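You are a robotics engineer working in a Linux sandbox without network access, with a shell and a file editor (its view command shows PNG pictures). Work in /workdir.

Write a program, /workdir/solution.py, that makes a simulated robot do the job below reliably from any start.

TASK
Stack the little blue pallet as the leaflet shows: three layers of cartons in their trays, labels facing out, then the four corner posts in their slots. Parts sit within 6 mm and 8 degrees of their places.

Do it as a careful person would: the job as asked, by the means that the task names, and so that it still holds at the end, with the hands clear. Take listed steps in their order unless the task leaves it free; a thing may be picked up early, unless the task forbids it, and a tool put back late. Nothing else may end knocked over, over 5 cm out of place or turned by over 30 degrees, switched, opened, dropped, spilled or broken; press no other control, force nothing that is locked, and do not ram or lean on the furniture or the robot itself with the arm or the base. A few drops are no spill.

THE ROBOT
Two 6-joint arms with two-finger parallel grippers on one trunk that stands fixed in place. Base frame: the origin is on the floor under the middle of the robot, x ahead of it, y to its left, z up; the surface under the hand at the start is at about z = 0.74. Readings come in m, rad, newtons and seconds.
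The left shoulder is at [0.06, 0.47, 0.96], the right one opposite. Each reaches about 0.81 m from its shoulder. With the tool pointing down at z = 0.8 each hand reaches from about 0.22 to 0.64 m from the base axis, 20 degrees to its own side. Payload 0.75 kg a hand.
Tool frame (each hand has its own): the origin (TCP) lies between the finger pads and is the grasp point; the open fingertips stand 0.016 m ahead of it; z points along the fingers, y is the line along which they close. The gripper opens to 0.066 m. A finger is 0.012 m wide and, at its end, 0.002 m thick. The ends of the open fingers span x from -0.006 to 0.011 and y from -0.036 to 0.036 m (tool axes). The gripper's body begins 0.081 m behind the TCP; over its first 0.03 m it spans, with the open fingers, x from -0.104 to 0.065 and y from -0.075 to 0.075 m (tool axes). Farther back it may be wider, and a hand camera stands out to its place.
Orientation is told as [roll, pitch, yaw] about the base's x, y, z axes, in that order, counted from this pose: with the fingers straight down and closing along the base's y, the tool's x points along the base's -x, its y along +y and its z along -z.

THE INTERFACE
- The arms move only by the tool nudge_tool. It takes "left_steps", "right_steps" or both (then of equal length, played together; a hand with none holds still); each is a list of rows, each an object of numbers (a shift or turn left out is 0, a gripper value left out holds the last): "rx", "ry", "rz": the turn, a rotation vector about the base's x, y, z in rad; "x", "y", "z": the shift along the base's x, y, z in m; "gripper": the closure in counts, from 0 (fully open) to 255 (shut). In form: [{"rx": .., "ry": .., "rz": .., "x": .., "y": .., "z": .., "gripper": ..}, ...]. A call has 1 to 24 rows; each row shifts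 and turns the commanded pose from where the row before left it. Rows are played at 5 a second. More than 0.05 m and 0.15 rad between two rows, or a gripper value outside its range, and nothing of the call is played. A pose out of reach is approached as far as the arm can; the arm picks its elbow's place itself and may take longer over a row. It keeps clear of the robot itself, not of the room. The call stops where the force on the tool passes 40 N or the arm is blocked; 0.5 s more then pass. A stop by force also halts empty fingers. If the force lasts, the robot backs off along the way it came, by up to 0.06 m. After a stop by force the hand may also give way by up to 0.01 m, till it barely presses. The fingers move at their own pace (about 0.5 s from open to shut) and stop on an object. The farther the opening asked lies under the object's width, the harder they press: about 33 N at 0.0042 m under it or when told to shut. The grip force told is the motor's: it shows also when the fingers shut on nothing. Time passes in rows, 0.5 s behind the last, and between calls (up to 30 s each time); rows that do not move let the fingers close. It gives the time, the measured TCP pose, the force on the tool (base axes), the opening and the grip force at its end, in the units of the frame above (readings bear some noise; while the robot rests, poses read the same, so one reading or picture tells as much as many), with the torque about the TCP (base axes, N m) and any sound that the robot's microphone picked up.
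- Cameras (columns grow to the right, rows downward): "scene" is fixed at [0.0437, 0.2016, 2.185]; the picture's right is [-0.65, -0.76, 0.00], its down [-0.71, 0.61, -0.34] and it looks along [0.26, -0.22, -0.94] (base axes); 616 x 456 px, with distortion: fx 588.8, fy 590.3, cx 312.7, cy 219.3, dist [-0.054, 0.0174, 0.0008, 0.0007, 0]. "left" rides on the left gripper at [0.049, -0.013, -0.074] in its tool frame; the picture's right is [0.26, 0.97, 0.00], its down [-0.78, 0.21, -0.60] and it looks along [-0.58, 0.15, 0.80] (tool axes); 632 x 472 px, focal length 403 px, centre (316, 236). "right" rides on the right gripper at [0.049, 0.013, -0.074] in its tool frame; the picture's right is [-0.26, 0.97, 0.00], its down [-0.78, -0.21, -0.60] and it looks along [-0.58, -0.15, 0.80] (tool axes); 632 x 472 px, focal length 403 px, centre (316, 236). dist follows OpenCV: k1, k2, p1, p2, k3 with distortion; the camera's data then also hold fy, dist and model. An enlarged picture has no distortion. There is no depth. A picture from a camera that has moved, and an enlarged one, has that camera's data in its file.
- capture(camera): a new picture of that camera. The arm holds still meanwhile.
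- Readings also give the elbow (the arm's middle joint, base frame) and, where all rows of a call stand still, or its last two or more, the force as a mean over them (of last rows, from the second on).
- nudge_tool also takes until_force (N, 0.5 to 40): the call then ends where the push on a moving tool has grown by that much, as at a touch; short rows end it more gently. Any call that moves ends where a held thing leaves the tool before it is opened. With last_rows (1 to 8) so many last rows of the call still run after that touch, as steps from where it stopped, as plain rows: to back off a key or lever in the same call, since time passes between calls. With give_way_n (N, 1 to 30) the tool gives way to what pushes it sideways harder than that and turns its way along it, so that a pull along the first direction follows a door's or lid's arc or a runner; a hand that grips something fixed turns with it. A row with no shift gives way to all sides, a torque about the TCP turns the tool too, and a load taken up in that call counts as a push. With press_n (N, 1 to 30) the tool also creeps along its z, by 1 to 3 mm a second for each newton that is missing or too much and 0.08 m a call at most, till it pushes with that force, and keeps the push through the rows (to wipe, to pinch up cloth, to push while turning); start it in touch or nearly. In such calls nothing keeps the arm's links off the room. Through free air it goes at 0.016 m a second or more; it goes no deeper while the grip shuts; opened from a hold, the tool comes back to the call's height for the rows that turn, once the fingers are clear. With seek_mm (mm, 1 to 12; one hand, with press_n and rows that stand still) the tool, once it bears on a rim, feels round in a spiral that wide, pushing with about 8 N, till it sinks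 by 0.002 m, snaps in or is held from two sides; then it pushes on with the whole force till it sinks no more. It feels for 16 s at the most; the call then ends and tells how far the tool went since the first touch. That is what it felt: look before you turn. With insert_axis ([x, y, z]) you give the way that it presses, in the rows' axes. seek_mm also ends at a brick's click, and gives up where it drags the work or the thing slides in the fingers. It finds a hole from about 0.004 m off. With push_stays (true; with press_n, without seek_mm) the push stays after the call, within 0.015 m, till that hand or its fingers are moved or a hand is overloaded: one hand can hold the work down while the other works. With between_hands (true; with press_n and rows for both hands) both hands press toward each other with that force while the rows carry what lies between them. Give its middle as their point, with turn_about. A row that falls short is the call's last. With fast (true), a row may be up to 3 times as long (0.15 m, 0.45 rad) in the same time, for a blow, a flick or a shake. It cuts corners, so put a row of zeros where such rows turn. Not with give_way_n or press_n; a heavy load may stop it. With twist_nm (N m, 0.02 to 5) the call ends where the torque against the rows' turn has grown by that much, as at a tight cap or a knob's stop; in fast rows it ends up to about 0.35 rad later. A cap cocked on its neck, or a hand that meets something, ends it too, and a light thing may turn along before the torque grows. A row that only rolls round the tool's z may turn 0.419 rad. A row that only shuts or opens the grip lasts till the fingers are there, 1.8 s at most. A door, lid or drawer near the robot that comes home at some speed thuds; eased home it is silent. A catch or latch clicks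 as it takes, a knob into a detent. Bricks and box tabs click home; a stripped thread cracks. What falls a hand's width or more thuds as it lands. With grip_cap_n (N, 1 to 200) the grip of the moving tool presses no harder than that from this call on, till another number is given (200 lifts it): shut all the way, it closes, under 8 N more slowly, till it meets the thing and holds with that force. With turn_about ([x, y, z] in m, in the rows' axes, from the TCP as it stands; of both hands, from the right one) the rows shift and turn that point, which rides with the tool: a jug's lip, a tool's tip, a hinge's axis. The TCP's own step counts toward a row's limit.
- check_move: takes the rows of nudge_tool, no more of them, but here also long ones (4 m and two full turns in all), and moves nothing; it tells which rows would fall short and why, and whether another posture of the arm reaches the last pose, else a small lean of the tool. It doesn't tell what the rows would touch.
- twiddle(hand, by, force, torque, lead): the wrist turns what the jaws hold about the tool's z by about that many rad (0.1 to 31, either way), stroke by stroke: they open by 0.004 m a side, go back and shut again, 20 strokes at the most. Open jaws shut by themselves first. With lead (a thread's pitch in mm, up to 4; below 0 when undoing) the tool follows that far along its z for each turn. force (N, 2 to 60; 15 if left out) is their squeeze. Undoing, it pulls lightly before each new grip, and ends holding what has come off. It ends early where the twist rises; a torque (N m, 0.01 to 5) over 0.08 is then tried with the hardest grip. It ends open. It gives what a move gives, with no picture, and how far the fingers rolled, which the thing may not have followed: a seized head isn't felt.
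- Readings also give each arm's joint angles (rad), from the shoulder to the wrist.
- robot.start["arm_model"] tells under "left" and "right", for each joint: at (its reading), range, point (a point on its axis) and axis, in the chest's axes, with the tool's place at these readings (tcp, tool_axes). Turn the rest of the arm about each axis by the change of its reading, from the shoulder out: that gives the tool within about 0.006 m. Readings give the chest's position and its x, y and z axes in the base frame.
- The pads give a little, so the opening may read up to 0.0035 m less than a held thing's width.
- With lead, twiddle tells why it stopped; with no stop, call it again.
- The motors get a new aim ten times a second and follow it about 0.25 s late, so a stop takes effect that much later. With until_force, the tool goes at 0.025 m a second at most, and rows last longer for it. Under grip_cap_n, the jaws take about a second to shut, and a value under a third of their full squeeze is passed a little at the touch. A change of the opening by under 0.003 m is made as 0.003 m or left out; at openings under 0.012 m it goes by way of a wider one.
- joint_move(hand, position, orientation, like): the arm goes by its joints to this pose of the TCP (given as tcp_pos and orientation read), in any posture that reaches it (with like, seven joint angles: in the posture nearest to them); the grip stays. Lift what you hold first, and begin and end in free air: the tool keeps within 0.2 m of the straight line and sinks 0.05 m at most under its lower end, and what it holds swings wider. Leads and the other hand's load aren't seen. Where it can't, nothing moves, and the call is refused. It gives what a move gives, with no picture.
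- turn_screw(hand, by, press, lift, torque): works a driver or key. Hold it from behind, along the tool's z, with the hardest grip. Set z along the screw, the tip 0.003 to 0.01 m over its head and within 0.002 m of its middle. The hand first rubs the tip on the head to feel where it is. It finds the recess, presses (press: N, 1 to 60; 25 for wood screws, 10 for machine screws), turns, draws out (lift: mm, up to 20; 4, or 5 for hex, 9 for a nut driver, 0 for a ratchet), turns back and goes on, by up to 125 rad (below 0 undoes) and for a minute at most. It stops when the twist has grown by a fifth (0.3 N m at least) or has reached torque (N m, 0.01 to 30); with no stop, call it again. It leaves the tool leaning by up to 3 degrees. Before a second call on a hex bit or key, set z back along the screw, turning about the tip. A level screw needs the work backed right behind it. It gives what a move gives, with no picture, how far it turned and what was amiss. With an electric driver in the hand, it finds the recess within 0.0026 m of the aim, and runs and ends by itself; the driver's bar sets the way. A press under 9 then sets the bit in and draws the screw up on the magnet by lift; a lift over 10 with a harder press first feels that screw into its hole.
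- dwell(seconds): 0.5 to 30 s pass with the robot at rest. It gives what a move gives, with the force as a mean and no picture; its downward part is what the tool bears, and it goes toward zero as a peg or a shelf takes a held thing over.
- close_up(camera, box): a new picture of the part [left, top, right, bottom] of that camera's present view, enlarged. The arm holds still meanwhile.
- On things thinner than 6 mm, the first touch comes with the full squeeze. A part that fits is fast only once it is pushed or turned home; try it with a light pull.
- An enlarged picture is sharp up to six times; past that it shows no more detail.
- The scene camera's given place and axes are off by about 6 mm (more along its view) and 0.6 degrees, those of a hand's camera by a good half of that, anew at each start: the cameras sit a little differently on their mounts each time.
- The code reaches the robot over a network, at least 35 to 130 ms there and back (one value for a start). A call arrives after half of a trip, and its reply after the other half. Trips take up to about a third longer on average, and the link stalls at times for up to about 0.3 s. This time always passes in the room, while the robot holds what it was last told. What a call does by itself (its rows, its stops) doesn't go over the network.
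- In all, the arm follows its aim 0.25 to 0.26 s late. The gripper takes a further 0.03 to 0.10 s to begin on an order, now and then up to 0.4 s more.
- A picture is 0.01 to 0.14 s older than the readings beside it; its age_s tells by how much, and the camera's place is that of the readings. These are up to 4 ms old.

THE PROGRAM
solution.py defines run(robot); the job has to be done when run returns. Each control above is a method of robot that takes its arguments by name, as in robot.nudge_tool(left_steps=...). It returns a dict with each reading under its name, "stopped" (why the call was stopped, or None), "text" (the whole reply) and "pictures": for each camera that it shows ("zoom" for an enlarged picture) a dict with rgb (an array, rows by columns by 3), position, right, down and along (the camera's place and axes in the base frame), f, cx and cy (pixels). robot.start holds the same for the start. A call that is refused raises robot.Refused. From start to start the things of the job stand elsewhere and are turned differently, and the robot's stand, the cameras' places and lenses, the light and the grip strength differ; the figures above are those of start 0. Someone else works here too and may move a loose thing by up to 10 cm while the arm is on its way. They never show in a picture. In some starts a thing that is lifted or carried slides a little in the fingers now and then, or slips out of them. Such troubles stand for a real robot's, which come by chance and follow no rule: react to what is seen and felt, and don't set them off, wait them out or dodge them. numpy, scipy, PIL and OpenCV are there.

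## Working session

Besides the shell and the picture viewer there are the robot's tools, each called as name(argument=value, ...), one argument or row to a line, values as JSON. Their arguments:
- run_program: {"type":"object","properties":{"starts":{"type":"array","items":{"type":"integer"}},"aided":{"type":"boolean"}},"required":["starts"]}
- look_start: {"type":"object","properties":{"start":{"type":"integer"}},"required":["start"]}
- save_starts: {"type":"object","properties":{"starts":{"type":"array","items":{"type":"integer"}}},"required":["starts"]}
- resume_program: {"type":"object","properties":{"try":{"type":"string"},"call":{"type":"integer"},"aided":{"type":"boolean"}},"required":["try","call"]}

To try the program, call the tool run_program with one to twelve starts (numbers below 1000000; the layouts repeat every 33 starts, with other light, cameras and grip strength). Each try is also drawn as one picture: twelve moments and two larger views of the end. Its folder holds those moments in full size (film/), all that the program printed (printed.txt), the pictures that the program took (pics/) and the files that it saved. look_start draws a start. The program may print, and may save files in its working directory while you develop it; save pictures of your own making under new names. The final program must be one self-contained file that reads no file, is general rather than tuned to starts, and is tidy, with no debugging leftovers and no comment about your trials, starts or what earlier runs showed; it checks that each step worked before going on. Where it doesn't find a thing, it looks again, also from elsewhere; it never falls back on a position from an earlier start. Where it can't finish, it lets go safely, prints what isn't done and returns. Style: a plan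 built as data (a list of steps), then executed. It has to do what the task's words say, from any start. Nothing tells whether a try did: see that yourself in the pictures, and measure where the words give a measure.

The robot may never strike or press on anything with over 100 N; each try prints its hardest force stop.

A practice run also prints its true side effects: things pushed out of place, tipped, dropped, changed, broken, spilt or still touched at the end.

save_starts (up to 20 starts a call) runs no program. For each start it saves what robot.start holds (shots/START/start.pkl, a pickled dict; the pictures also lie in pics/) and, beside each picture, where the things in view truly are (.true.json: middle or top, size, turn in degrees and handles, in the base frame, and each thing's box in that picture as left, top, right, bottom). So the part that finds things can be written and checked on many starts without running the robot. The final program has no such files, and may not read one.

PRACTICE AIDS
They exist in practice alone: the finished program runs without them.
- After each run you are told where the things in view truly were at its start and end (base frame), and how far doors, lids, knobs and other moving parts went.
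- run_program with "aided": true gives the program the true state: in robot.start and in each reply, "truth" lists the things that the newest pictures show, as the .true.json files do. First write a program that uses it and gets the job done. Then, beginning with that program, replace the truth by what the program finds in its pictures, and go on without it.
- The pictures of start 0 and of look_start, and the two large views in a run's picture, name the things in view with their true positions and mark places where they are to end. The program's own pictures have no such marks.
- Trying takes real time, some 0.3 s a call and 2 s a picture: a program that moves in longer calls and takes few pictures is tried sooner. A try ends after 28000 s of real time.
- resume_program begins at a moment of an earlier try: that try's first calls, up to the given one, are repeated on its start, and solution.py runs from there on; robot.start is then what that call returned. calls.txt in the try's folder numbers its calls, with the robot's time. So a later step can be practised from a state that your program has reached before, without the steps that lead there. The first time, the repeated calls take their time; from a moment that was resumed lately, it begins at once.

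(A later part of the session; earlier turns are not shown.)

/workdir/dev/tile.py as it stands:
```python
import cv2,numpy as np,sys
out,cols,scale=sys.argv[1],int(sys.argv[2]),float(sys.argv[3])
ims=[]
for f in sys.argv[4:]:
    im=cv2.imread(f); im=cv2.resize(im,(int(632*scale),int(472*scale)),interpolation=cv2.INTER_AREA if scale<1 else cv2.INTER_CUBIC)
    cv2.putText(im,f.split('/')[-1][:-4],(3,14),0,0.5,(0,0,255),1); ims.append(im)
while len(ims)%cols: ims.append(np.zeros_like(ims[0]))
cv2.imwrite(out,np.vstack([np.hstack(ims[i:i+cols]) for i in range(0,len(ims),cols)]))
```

```bash
cd /workdir; awk '$1>700' runs/016_start12/log.txt | cut -c1-125 | grep -v -E 'rack|leaflet' | sed -n '1,110p'
```

```text
 702.4 c374   gap 42.0
 714.4 c378 VIEW 92 cam right
 714.4 c378     brown16   ok sh 0.88 su 0.62 L 282 chi  0.6 [ 0.51  0.02 -0.57 -0.22  1.01  0.01]
 714.4 c378     pallet0 no match
 716.5 c380 VIEW 93 cam right
 716.5 c380     brown16   ok sh 0.88 su 0.67 L 251 chi  0.0 [ 0.07 -0.01 -0.13 -0.04 -0.08 -0.02]
 716.5 c380     brown13   ok sh 1.00 su 1.00 L 164 chi  8.8 [ 1.13  0.62  1.42 -0.31 -0.23  0.14]
 724.1 c385   lower True [ 1.16  0.06  0.83 -0.04 -0.01 -0.01]
 727.0 c388 VIEW 94 cam right
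 727.0 c388     brown16   ok sh 0.95 su 0.88 L 341 chi  1.1 [-1.26  0.15  0.53 -0.   -0.08  0.15]
 727.0 c388     brown13   ok sh 0.91 su 0.60 L 301 chi  0.6 [ 0.26  0.03 -0.29  0.14  0.01 -0.1 ]
 727.0 c388   released brown16 [-0.09  0.14  0.38 -0.12 -0.24  0.14]
 727.0 c388 STEP carton 3 of layer 3
 727.0 c388 PICK left brown15 [0.39 0.33] tilt 36 
 740.2 c392 VIEW 95 cam left
 740.2 c392     brown15   ok sh 0.97 su 0.37 L 355 chi  0.9 [ 0.41 -0.35  0.01  0.01  0.02  0.02]
 740.2 c392     brown17   ok sh 0.90 su 0.71 L 135 chi  1.2 [-0.34  0.28 -0.08  0.02  0.03  0.  ]
 748.4 c397   gap 42.0
 752.5 c399 VIEW 96 cam left
 752.5 c399     brown15   ok sh 0.98 su 0.88 L 240 chi  1.0 [-0.83 -0.05 -1.39  0.31  0.48 -0.09]
 752.5 c399     pallet0 no match
 752.5 c399     brown16   ok sh 0.87 su 0.54 L 182 chi  2.2 [ 0.58  0.55  0.64  0.01  0.07 -0.05]
 752.5 c399     tray5     ok sh 1.00 su 1.00 L 251 chi  0.8 [ 0.3   0.56 -0.18  0.02 -0.04 -0.18]
 754.7 c401 VIEW 97 cam left
 754.7 c401     brown15   ok sh 0.93 su 0.64 L 262 chi  0.1 [-0.25  0.12  0.02  0.15  0.34 -0.1 ]
 754.7 c401     pallet0   NO sh 0.65 su 0.05 L  49 chi  2.5 [-0.6   0.65 -0.1   0.04  0.04 -0.04]
 754.7 c401     brown16   ok sh 0.87 su 0.67 L 146 chi  2.4 [-0.14  0.4   0.23 -0.13 -0.07 -0.01]
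 754.7 c401     tray5     ok sh 0.97 su 0.92 L 216 chi  0.2 [ 0.06 -0.08  0.07 -0.01 -0.07 -0.  ]
 762.2 c406   lower True [ 1.07 -0.67  1.27 -0.01 -0.59 -0.13]
 765.3 c409 VIEW 98 cam left
 765.3 c409     brown15   ok sh 0.79 su 0.52 L 461 chi  1.0 [-0.32 -0.8   0.58  0.01  0.13 -0.32]
 765.3 c409     pallet0   ok sh 1.00 su 1.00 L 175 chi  0.5 [-0.18  0.04 -0.19  0.05 -0.01  0.08]
 765.3 c409     brown16   ok sh 0.91 su 0.71 L 313 chi  3.6 [-0.1   1.38  0.27 -0.02 -0.06 -0.33]
 765.3 c409     tray5     ok sh 0.98 su 0.89 L 477 chi  1.3 [-0.29 -0.69  0.14  0.01  0.09 -0.3 ]
 765.3 c409     brown13   ok sh 1.00 su 1.00 L 196 chi  1.2 [ 0.16  0.58 -0.25  0.01 -0.09 -0.45]
 765.3 c409   released brown15 [ 0.75 -1.35  0.34  0.18  0.01 -0.45]
 765.3 c409 STEP carton 4 of layer 3
 765.3 c409 PICK left brown17 [0.45 0.42] tilt 0 
 772.9 c411 VIEW 99 cam left
 772.9 c411     brown17   ok sh 1.00 su 1.00 L 336 chi  1.0 [-0.4  -0.24 -0.21 -0.01  0.04  0.06]
 778.7 c414   gap 42.0
 778.7 c414 SETDOWN [0.3  0.05]
 782.8 c416 VIEW 100 cam left
 782.8 c416     brown17   ok sh 0.92 su 0.76 L 311 chi  1.4 [ 1.52  0.13 -0.23 -0.19 -1.25 -0.13]
 786.8 c418   lower True [-0.97 -0.46  0.18 -0.04  0.4   0.12]
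 789.9 c421 VIEW 101 cam left
 789.9 c421     brown17   ok sh 1.00 su 1.00 L 341 chi  0.5 [-0.71 -0.43 -0.36 -0.05 -0.02  0.38]
 789.9 c421   released brown17 [-1.54 -0.78 -0.24 -0.04 -0.02  0.5 ]
 794.0 c423 VIEW 102 cam left
 794.0 c423     brown17   ok sh 1.00 su 1.00 L 510 chi  2.3 [-0.56  0.36 -0.19  0.17  0.22  0.17]
 794.0 c423     pallet0   ok sh 1.00 su 1.00 L  61 chi  0.1 [-0.09 -0.    0.08  0.01 -0.    0.03]
 794.0 c423     tray4     ok sh 1.00 su 1.00 L 119 chi  0.1 [-0.02  0.02 -0.03 -0.03 -0.01  0.04]
 794.0 c423 PICK right brown17 [0.31 0.04] tilt 0 
 806.1 c427 VIEW 103 cam right
 806.1 c427     brown17   ok sh 1.00 su 1.00 L 268 chi  0.5 [ 0.37  0.03  0.08  0.03 -0.01 -0.03]
 813.0 c431   gap 42.0
 817.2 c433 VIEW 104 cam right
 817.2 c433     brown17   ok sh 0.99 su 0.79 L 233 chi  1.1 [ 1.11  0.38 -0.73  1.05 -0.2   0.27]
 817.2 c433     pallet0 no match
 817.2 c433     brown13   ok sh 0.99 su 0.98 L 117 chi  5.6 [ 0.76 -0.77  0.36  0.02  0.15  0.34]
 817.2 c433     brown16   ok sh 0.94 su 0.75 L  83 chi  5.0 [ 0.15  0.7   0.59  0.03  0.06 -0.26]
 819.5 c435 VIEW 105 cam right
 819.5 c435     brown17   ok sh 1.00 su 1.00 L 197 chi  0.1 [ 0.17  0.16 -0.11  0.1  -0.23  0.13]
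 819.5 c435     brown13   ok sh 0.95 su 0.88 L 154 chi  0.6 [ 0.1   0.02 -0.05  0.05  0.14  0.08]
 819.5 c435     brown15   ok sh 0.92 su 0.66 L 165 chi  5.7 [ 0.1   0.4   1.37 -0.17 -0.1   0.2 ]
 824.2 c438   lower True [ 1.03  0.54  0.68  0.1  -0.26  0.07]
 827.2 c441 VIEW 106 cam right
 827.2 c441     brown17   ok sh 0.99 su 0.98 L 272 chi  0.5 [-0.59 -0.43  0.37  0.01 -0.05 -0.06]
 827.2 c441     brown15   ok sh 1.00 su 1.00 L 301 chi  0.9 [ 0.05  0.7  -0.18 -0.01  0.04 -0.18]
 827.2 c441   released brown17 [ 0.56  0.12  0.31 -0.14 -0.23  0.02]
 827.2 c441 STEP post 1
 827.2 c441 PICK right post19 [ 0.58 -0.39] tilt 0 
 832.1 c443 VIEW 107 cam right
 832.1 c443     post19    ok sh 0.90 su 0.63 L 325 chi  1.9 [-0.32 -0.38 -0.11  0.01 -0.1  -0.82]
 832.1 c443     post18    ok sh 0.98 su 0.89 L 227 chi  0.6 [-0.15 -0.12 -0.18  0.08 -0.01 -0.29]
 832.1 c443     post20    ok sh 0.71 su 0.48 L 118 chi  0.6 [-0.26  0.03 -0.03 -0.   -0.03  0.06]
 832.1 c443     post21    ok sh 0.91 su 0.81 L 171 chi  0.1 [-0.03  0.13  0.01  0.05  0.03  0.16]
 837.2 c446   gap 1.8
 842.8 c448 VIEW 108 cam right
 842.8 c448     post19    NO sh 0.84 su 0.18 L 367 chi  0.2 [ 0.62  0.39 -0.31  0.14 -0.19  0.13]
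 842.8 c448     post19    ok sh 0.76 su 0.37 L 365 chi  0.5 [ 0.93  0.3   2.58 -0.14  0.06  0.67]
 842.8 c448     pallet0 no match
 842.8 c448     brown13   ok sh 0.76 su 0.26 L 191 chi  1.3 [-0.15 -0.78 -0.05  0.04 -0.03 -0.45]
 842.8 c448     brown16   NO sh 0.74 su 0.18 L 177 chi  0.4 [ 0.1  -0.44  0.08  0.06  0.03 -0.01]
 842.8 c448     yellow7   ok sh 0.69 su 0.38 L  83 chi  2.3 [-1.52 -0.29 -0.01 -0.04  0.06 -0.76]
 842.8 c448     tray5     ok sh 0.87 su 0.66 L 206 chi  0.2 [-0.    0.35 -0.01  0.07  0.01  0.01]
 842.8 c448     brown15   ok sh 1.00 su 1.00 L  61 chi  0.9 [-0.04  0.38  0.22  0.03  0.01 -0.02]
 842.8 c448     tray3     ok sh 1.00 su 1.00 L 127 chi  0.3 [ 0.14 -0.24 -0.01 -0.07 -0.01  0.18]
 842.8 c448     tray4     ok sh 1.00 su 1.00 L 126 chi  0.5 [ 0.32  0.01 -0.01 -0.   -0.04  0.06]
 846.2 c451 VIEW 109 cam right
 846.2 c451     post19    ok sh 0.83 su 0.40 L 366 chi  0.9 [ 0.11  0.32 -1.47  0.3  -0.29  0.19]
 846.2 c451     pallet0   ok sh 0.58 su 0.56 L  42 chi  0.5 [ 0.06  0.33 -0.02  0.   -0.    0.08]
 846.2 c451     brown13   ok sh 0.80 su 0.53 L 153 chi  0.4 [ 0.1   0.15 -0.08  0.12  0.   -0.12]
 846.2 c451     brown16   ok sh 0.84 su 0.61 L 193 chi  1.4 [ 0.72 -0.29  0.02  0.09 -0.32 -0.24]
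 846.2 c451     yellow7   NO sh 1.00 su 1.00 L  31 chi  3.2 [-0.76  0.72  0.04  0.04  0.04  0.34]
 846.2 c451     tray3     ok sh 0.96 su 0.92 L  61 chi  0.2 [ 0.01  0.12  0.   -0.06 -0.02  0.01]
 846.2 c451     tray4     NO sh 1.00 su 1.00 L  25 chi  0.1 [-0.08  0.01 -0.01  0.01 -0.03 -0.02]
 849.0 c454 VIEW 110 cam right
 849.0 c454     post19    ok sh 0.74 su 0.38 L 359 chi  0.5 [-0.38 -0.36 -1.05 -0.11  0.04 -0.32]
 849.0 c454     pallet0   NO sh 0.14 su 0.17 L  35 chi  0.1 [ 0.01  0.12 -0.01  0.   -0.    0.03]
 849.0 c454     brown13   ok sh 0.84 su 0.57 L 185 chi  0.3 [ 0.07  0.12  0.05  0.13 -0.03 -0.11]
 849.0 c454     brown16   ok sh 0.84 su 0.59 L 192 chi  0.3 [ 0.18 -0.05 -0.05  0.04 -0.13 -0.02]
 849.0 c454     yellow7   NO sh 1.00 su 1.00 L  31 chi  2.8 [-0.52  0.7   0.07  0.05  0.02  0.08]
 849.0 c454     brown15   ok sh 1.00 su 1.00 L  64 chi  0.7 [ 0.15  0.03  0.21 -0.03  0.11  0.07]
 849.0 c454     tray3     ok sh 1.00 su 1.00 L  41 chi  0.1 [ 0.    0.06  0.01 -0.06 -0.02  0.  ]
 852.0 c457 VIEW 111 cam right
 852.0 c457     post19    ok sh 0.76 su 0.38 L 359 chi  0.1 [ 0.13 -0.11 -0.53 -0.02 -0.1  -0.26]
 852.0 c457     pallet0   NO sh 0.40 su 0.18 L  46 chi  0.3 [-0.01  0.23 -0.02  0.   -0.    0.05]
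 852.0 c457     brown13   ok sh 0.86 su 0.58 L 176 chi  0.4 [ 0.01  0.22 -0.07  0.11 -0.03 -0.06]
 852.0 c457     brown16   ok sh 0.79 su 0.48 L 204 chi  0.3 [ 0.02 -0.02 -0.05  0.05 -0.11 -0.01]
```

```bash
cd /workdir; r=runs/016_start12; grep -E 'STEP post|poke|VIEW' $r/log.txt | awk '$1>826' | cut -c1-60 | awk '{printf "%s %s %s| ", $3,$4,$5} END{print ""}'; python dev/tile.py tmp/a.png 3 0.75 $r/v108.jpg $r/v110.jpg $r/v120.jpg $r/v130.jpg $r/v140.jpg $r/v150.jpg
```

```text
VIEW 106 cam| STEP post 1| VIEW 107 cam| VIEW 108 cam| VIEW 109 cam| VIEW 110 cam| VIEW 111 cam| poke [274.06 -71.35| VIEW 112 cam| STEP post 2| VIEW 113 cam| VIEW 114 cam| VIEW 115 cam| VIEW 116 cam| VIEW 117 cam| VIEW 118 cam| VIEW 119 cam| VIEW 120 cam| VIEW 121 cam| VIEW 122 cam| VIEW 123 cam| VIEW 124 cam| VIEW 125 cam| VIEW 126 cam| VIEW 127 cam| VIEW 128 cam| VIEW 129 cam| VIEW 130 cam| VIEW 131 cam| VIEW 132 cam| VIEW 133 cam| VIEW 134 cam| VIEW 135 cam| VIEW 136 cam| VIEW 137 cam| poke [ 328.91| VIEW 138 cam| STEP post 3| VIEW 139 cam| VIEW 140 cam| VIEW 141 cam| VIEW 142 cam| poke [ 472.59| VIEW 143 cam| STEP post 4| VIEW 144 cam| VIEW 145 cam| VIEW 146 cam| VIEW 147 cam| VIEW 148 cam| VIEW 149 cam| VIEW 150 cam| VIEW 151 cam| poke [417.09 -15.6| VIEW 152 cam| 
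```

View /workdir/tmp/a.png

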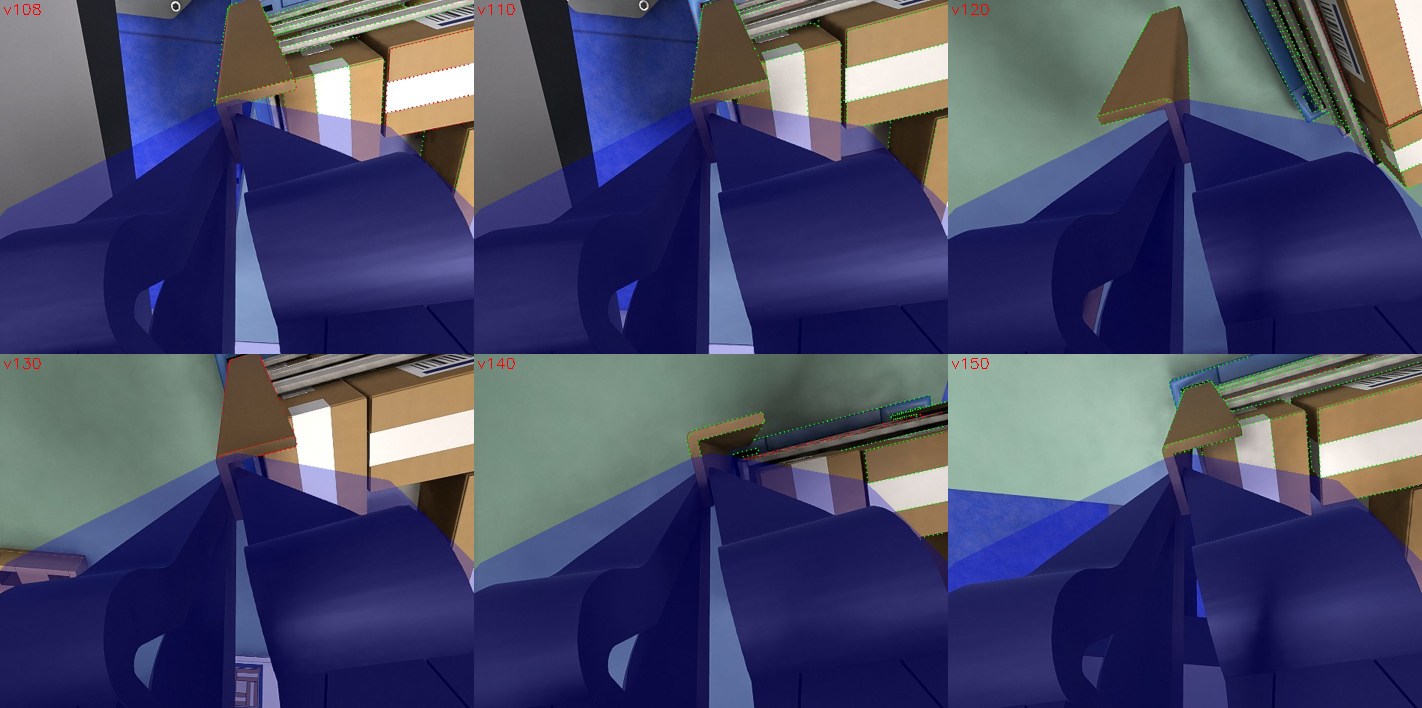

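```bash
cd /workdir; r=runs/016_start12; awk '$1>826' $r/log.txt | grep -v -E '^ *[0-9.]+ c[0-9]+     |VIEW' | cut -c1-110 | head -48; awk '$1>870 && $1<1030' $r/log.txt | grep -E 'post.* NO ' | cut -c1-120 | head -20
```

```text
 827.2 c441   released brown17 [ 0.56  0.12  0.31 -0.14 -0.23  0.02]
 827.2 c441 STEP post 1
 827.2 c441 PICK right post19 [ 0.58 -0.39] tilt 0 
 837.2 c446   gap 1.8
 857.7 c460   poke [274.06 -71.35 749.89]
 860.6 c463   released post19 [ 0.17  0.18 -0.15 -0.12 -0.18  0.36]
 860.6 c463 STEP post 2
 860.6 c463 PICK right post20 [ 0.58 -0.45] tilt 0 
 873.5 c470   gap 1.8
 880.2 c475 SETBACK the post does not sit in the fingers as it should
 882.3 c476 SETDOWN [ 0.36 -0.25]
 893.1 c481   lower True [ 2.87  0.65  0.52  0.11 -0.46 -0.06]
 896.1 c484   released post20 [ 2.19  0.73  1.02  0.25 -0.12 -0.22]
 896.1 c484 PICK right post20 [ 0.35 -0.27] tilt 0 
 902.6 c489   gap 1.8
 909.6 c492 SETBACK the post does not sit in the fingers as it should
 909.6 c492 SETDOWN [ 0.36 -0.25]
 919.0 c496   lower True [ 2.48 -1.59  0.59 -0.35 -0.18  0.06]
 922.0 c499   released post20 [ 1.83 -1.49  0.79  0.15 -0.16 -0.28]
 922.0 c499 PICK right post20 [ 0.37 -0.26] tilt 0 
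 931.4 c504   gap 1.8
 942.5 c512 SETBACK the post does not sit in the fingers as it should
 944.7 c513 SETDOWN [ 0.36 -0.25]
 953.7 c517   lower True [ 0.28 -0.76  1.11 -0.14 -0.09  0.  ]
 956.7 c520   released post20 [ 0.2  -0.27  0.97  0.09 -0.07 -0.12]
 956.7 c520 PICK right post20 [ 0.37 -0.27] tilt 0 
 963.2 c525   gap 1.8
 971.4 c530 SETBACK the post does not sit in the fingers as it should
 973.5 c531 SETDOWN [ 0.36 -0.25]
 982.6 c535   lower True [-0.18 -0.93  1.27 -0.19 -0.01 -0.09]
 985.5 c538   released post20 [-0.3  -0.92  0.88  0.18 -0.09 -0.27]
 985.5 c538 PICK right post20 [ 0.37 -0.27] tilt 0 
 991.9 c543   gap 1.8
1011.1 c557   poke [ 328.91 -213.09  748.62]
1014.3 c560   released post20 [-0.19 -0.11  0.34  0.08  0.13 -0.31]
1014.3 c560 STEP post 3
1014.3 c560 PICK right post18 [ 0.64 -0.39] tilt 24 
1027.5 c567   gap 1.8
1042.6 c578   poke [ 472.59 -157.81  749.51]
1045.7 c581   released post18 [ 0.17  0.01  0.82 -0.05 -0.1  -0.03]
1045.7 c581 STEP post 4
1045.7 c581 PICK right post21 [ 0.64 -0.45] tilt 8 ROUGH
1059.5 c589   gap 1.8
1059.5 c589 SETDOWN [ 0.61 -0.53]
1067.9 c594   lower True [ 2.13  0.31  1.15  0.09 -0.12 -0.04]
1070.7 c597   released post21 [ 0.53  0.37  0.29 -0.29 -0.03  0.54]
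1070.7 c597 PICK right post21 [ 0.59 -0.53] tilt 8 
1080.0 c602   gap 1.8
 880.2 c475     post20    NO sh 0.71 su 0.14 L 334 chi  1.6 [ 0.28  0.14  1.07  0.95 -0.81  0.04]
 880.2 c475     post20    NO sh 0.70 su 0.14 L 324 chi  0.7 [ 0.18  0.17  3.18  0.66 -0.4  -0.15]
 909.6 c492     post20    NO sh 0.80 su 0.07 L 302 chi  0.5 [-0.02  0.06  0.19  1.04 -0.29  0.35]
 909.6 c492     post20    NO sh 0.85 su 0.08 L 310 chi  0.4 [ 0.15  0.38  2.32  0.82 -0.45  0.7 ]
 942.5 c512     post20    NO sh 0.78 su 0.12 L 369 chi  0.1 [ 0.3   0.08  0.14  0.04 -0.09  0.1 ]
 942.5 c512     post20    NO sh 0.77 su 0.14 L 355 chi  0.1 [-0.54 -0.2   0.96 -0.09  0.31  0.06]
 971.4 c530     post20    NO sh 0.80 su 0.13 L 354 chi  0.1 [-0.24 -0.14  0.06 -0.05  0.09 -0.03]
 971.4 c530     post20    NO sh 0.78 su 0.11 L 365 chi  0.0 [-0.32 -0.16  0.2  -0.07  0.14 -0.02]
```

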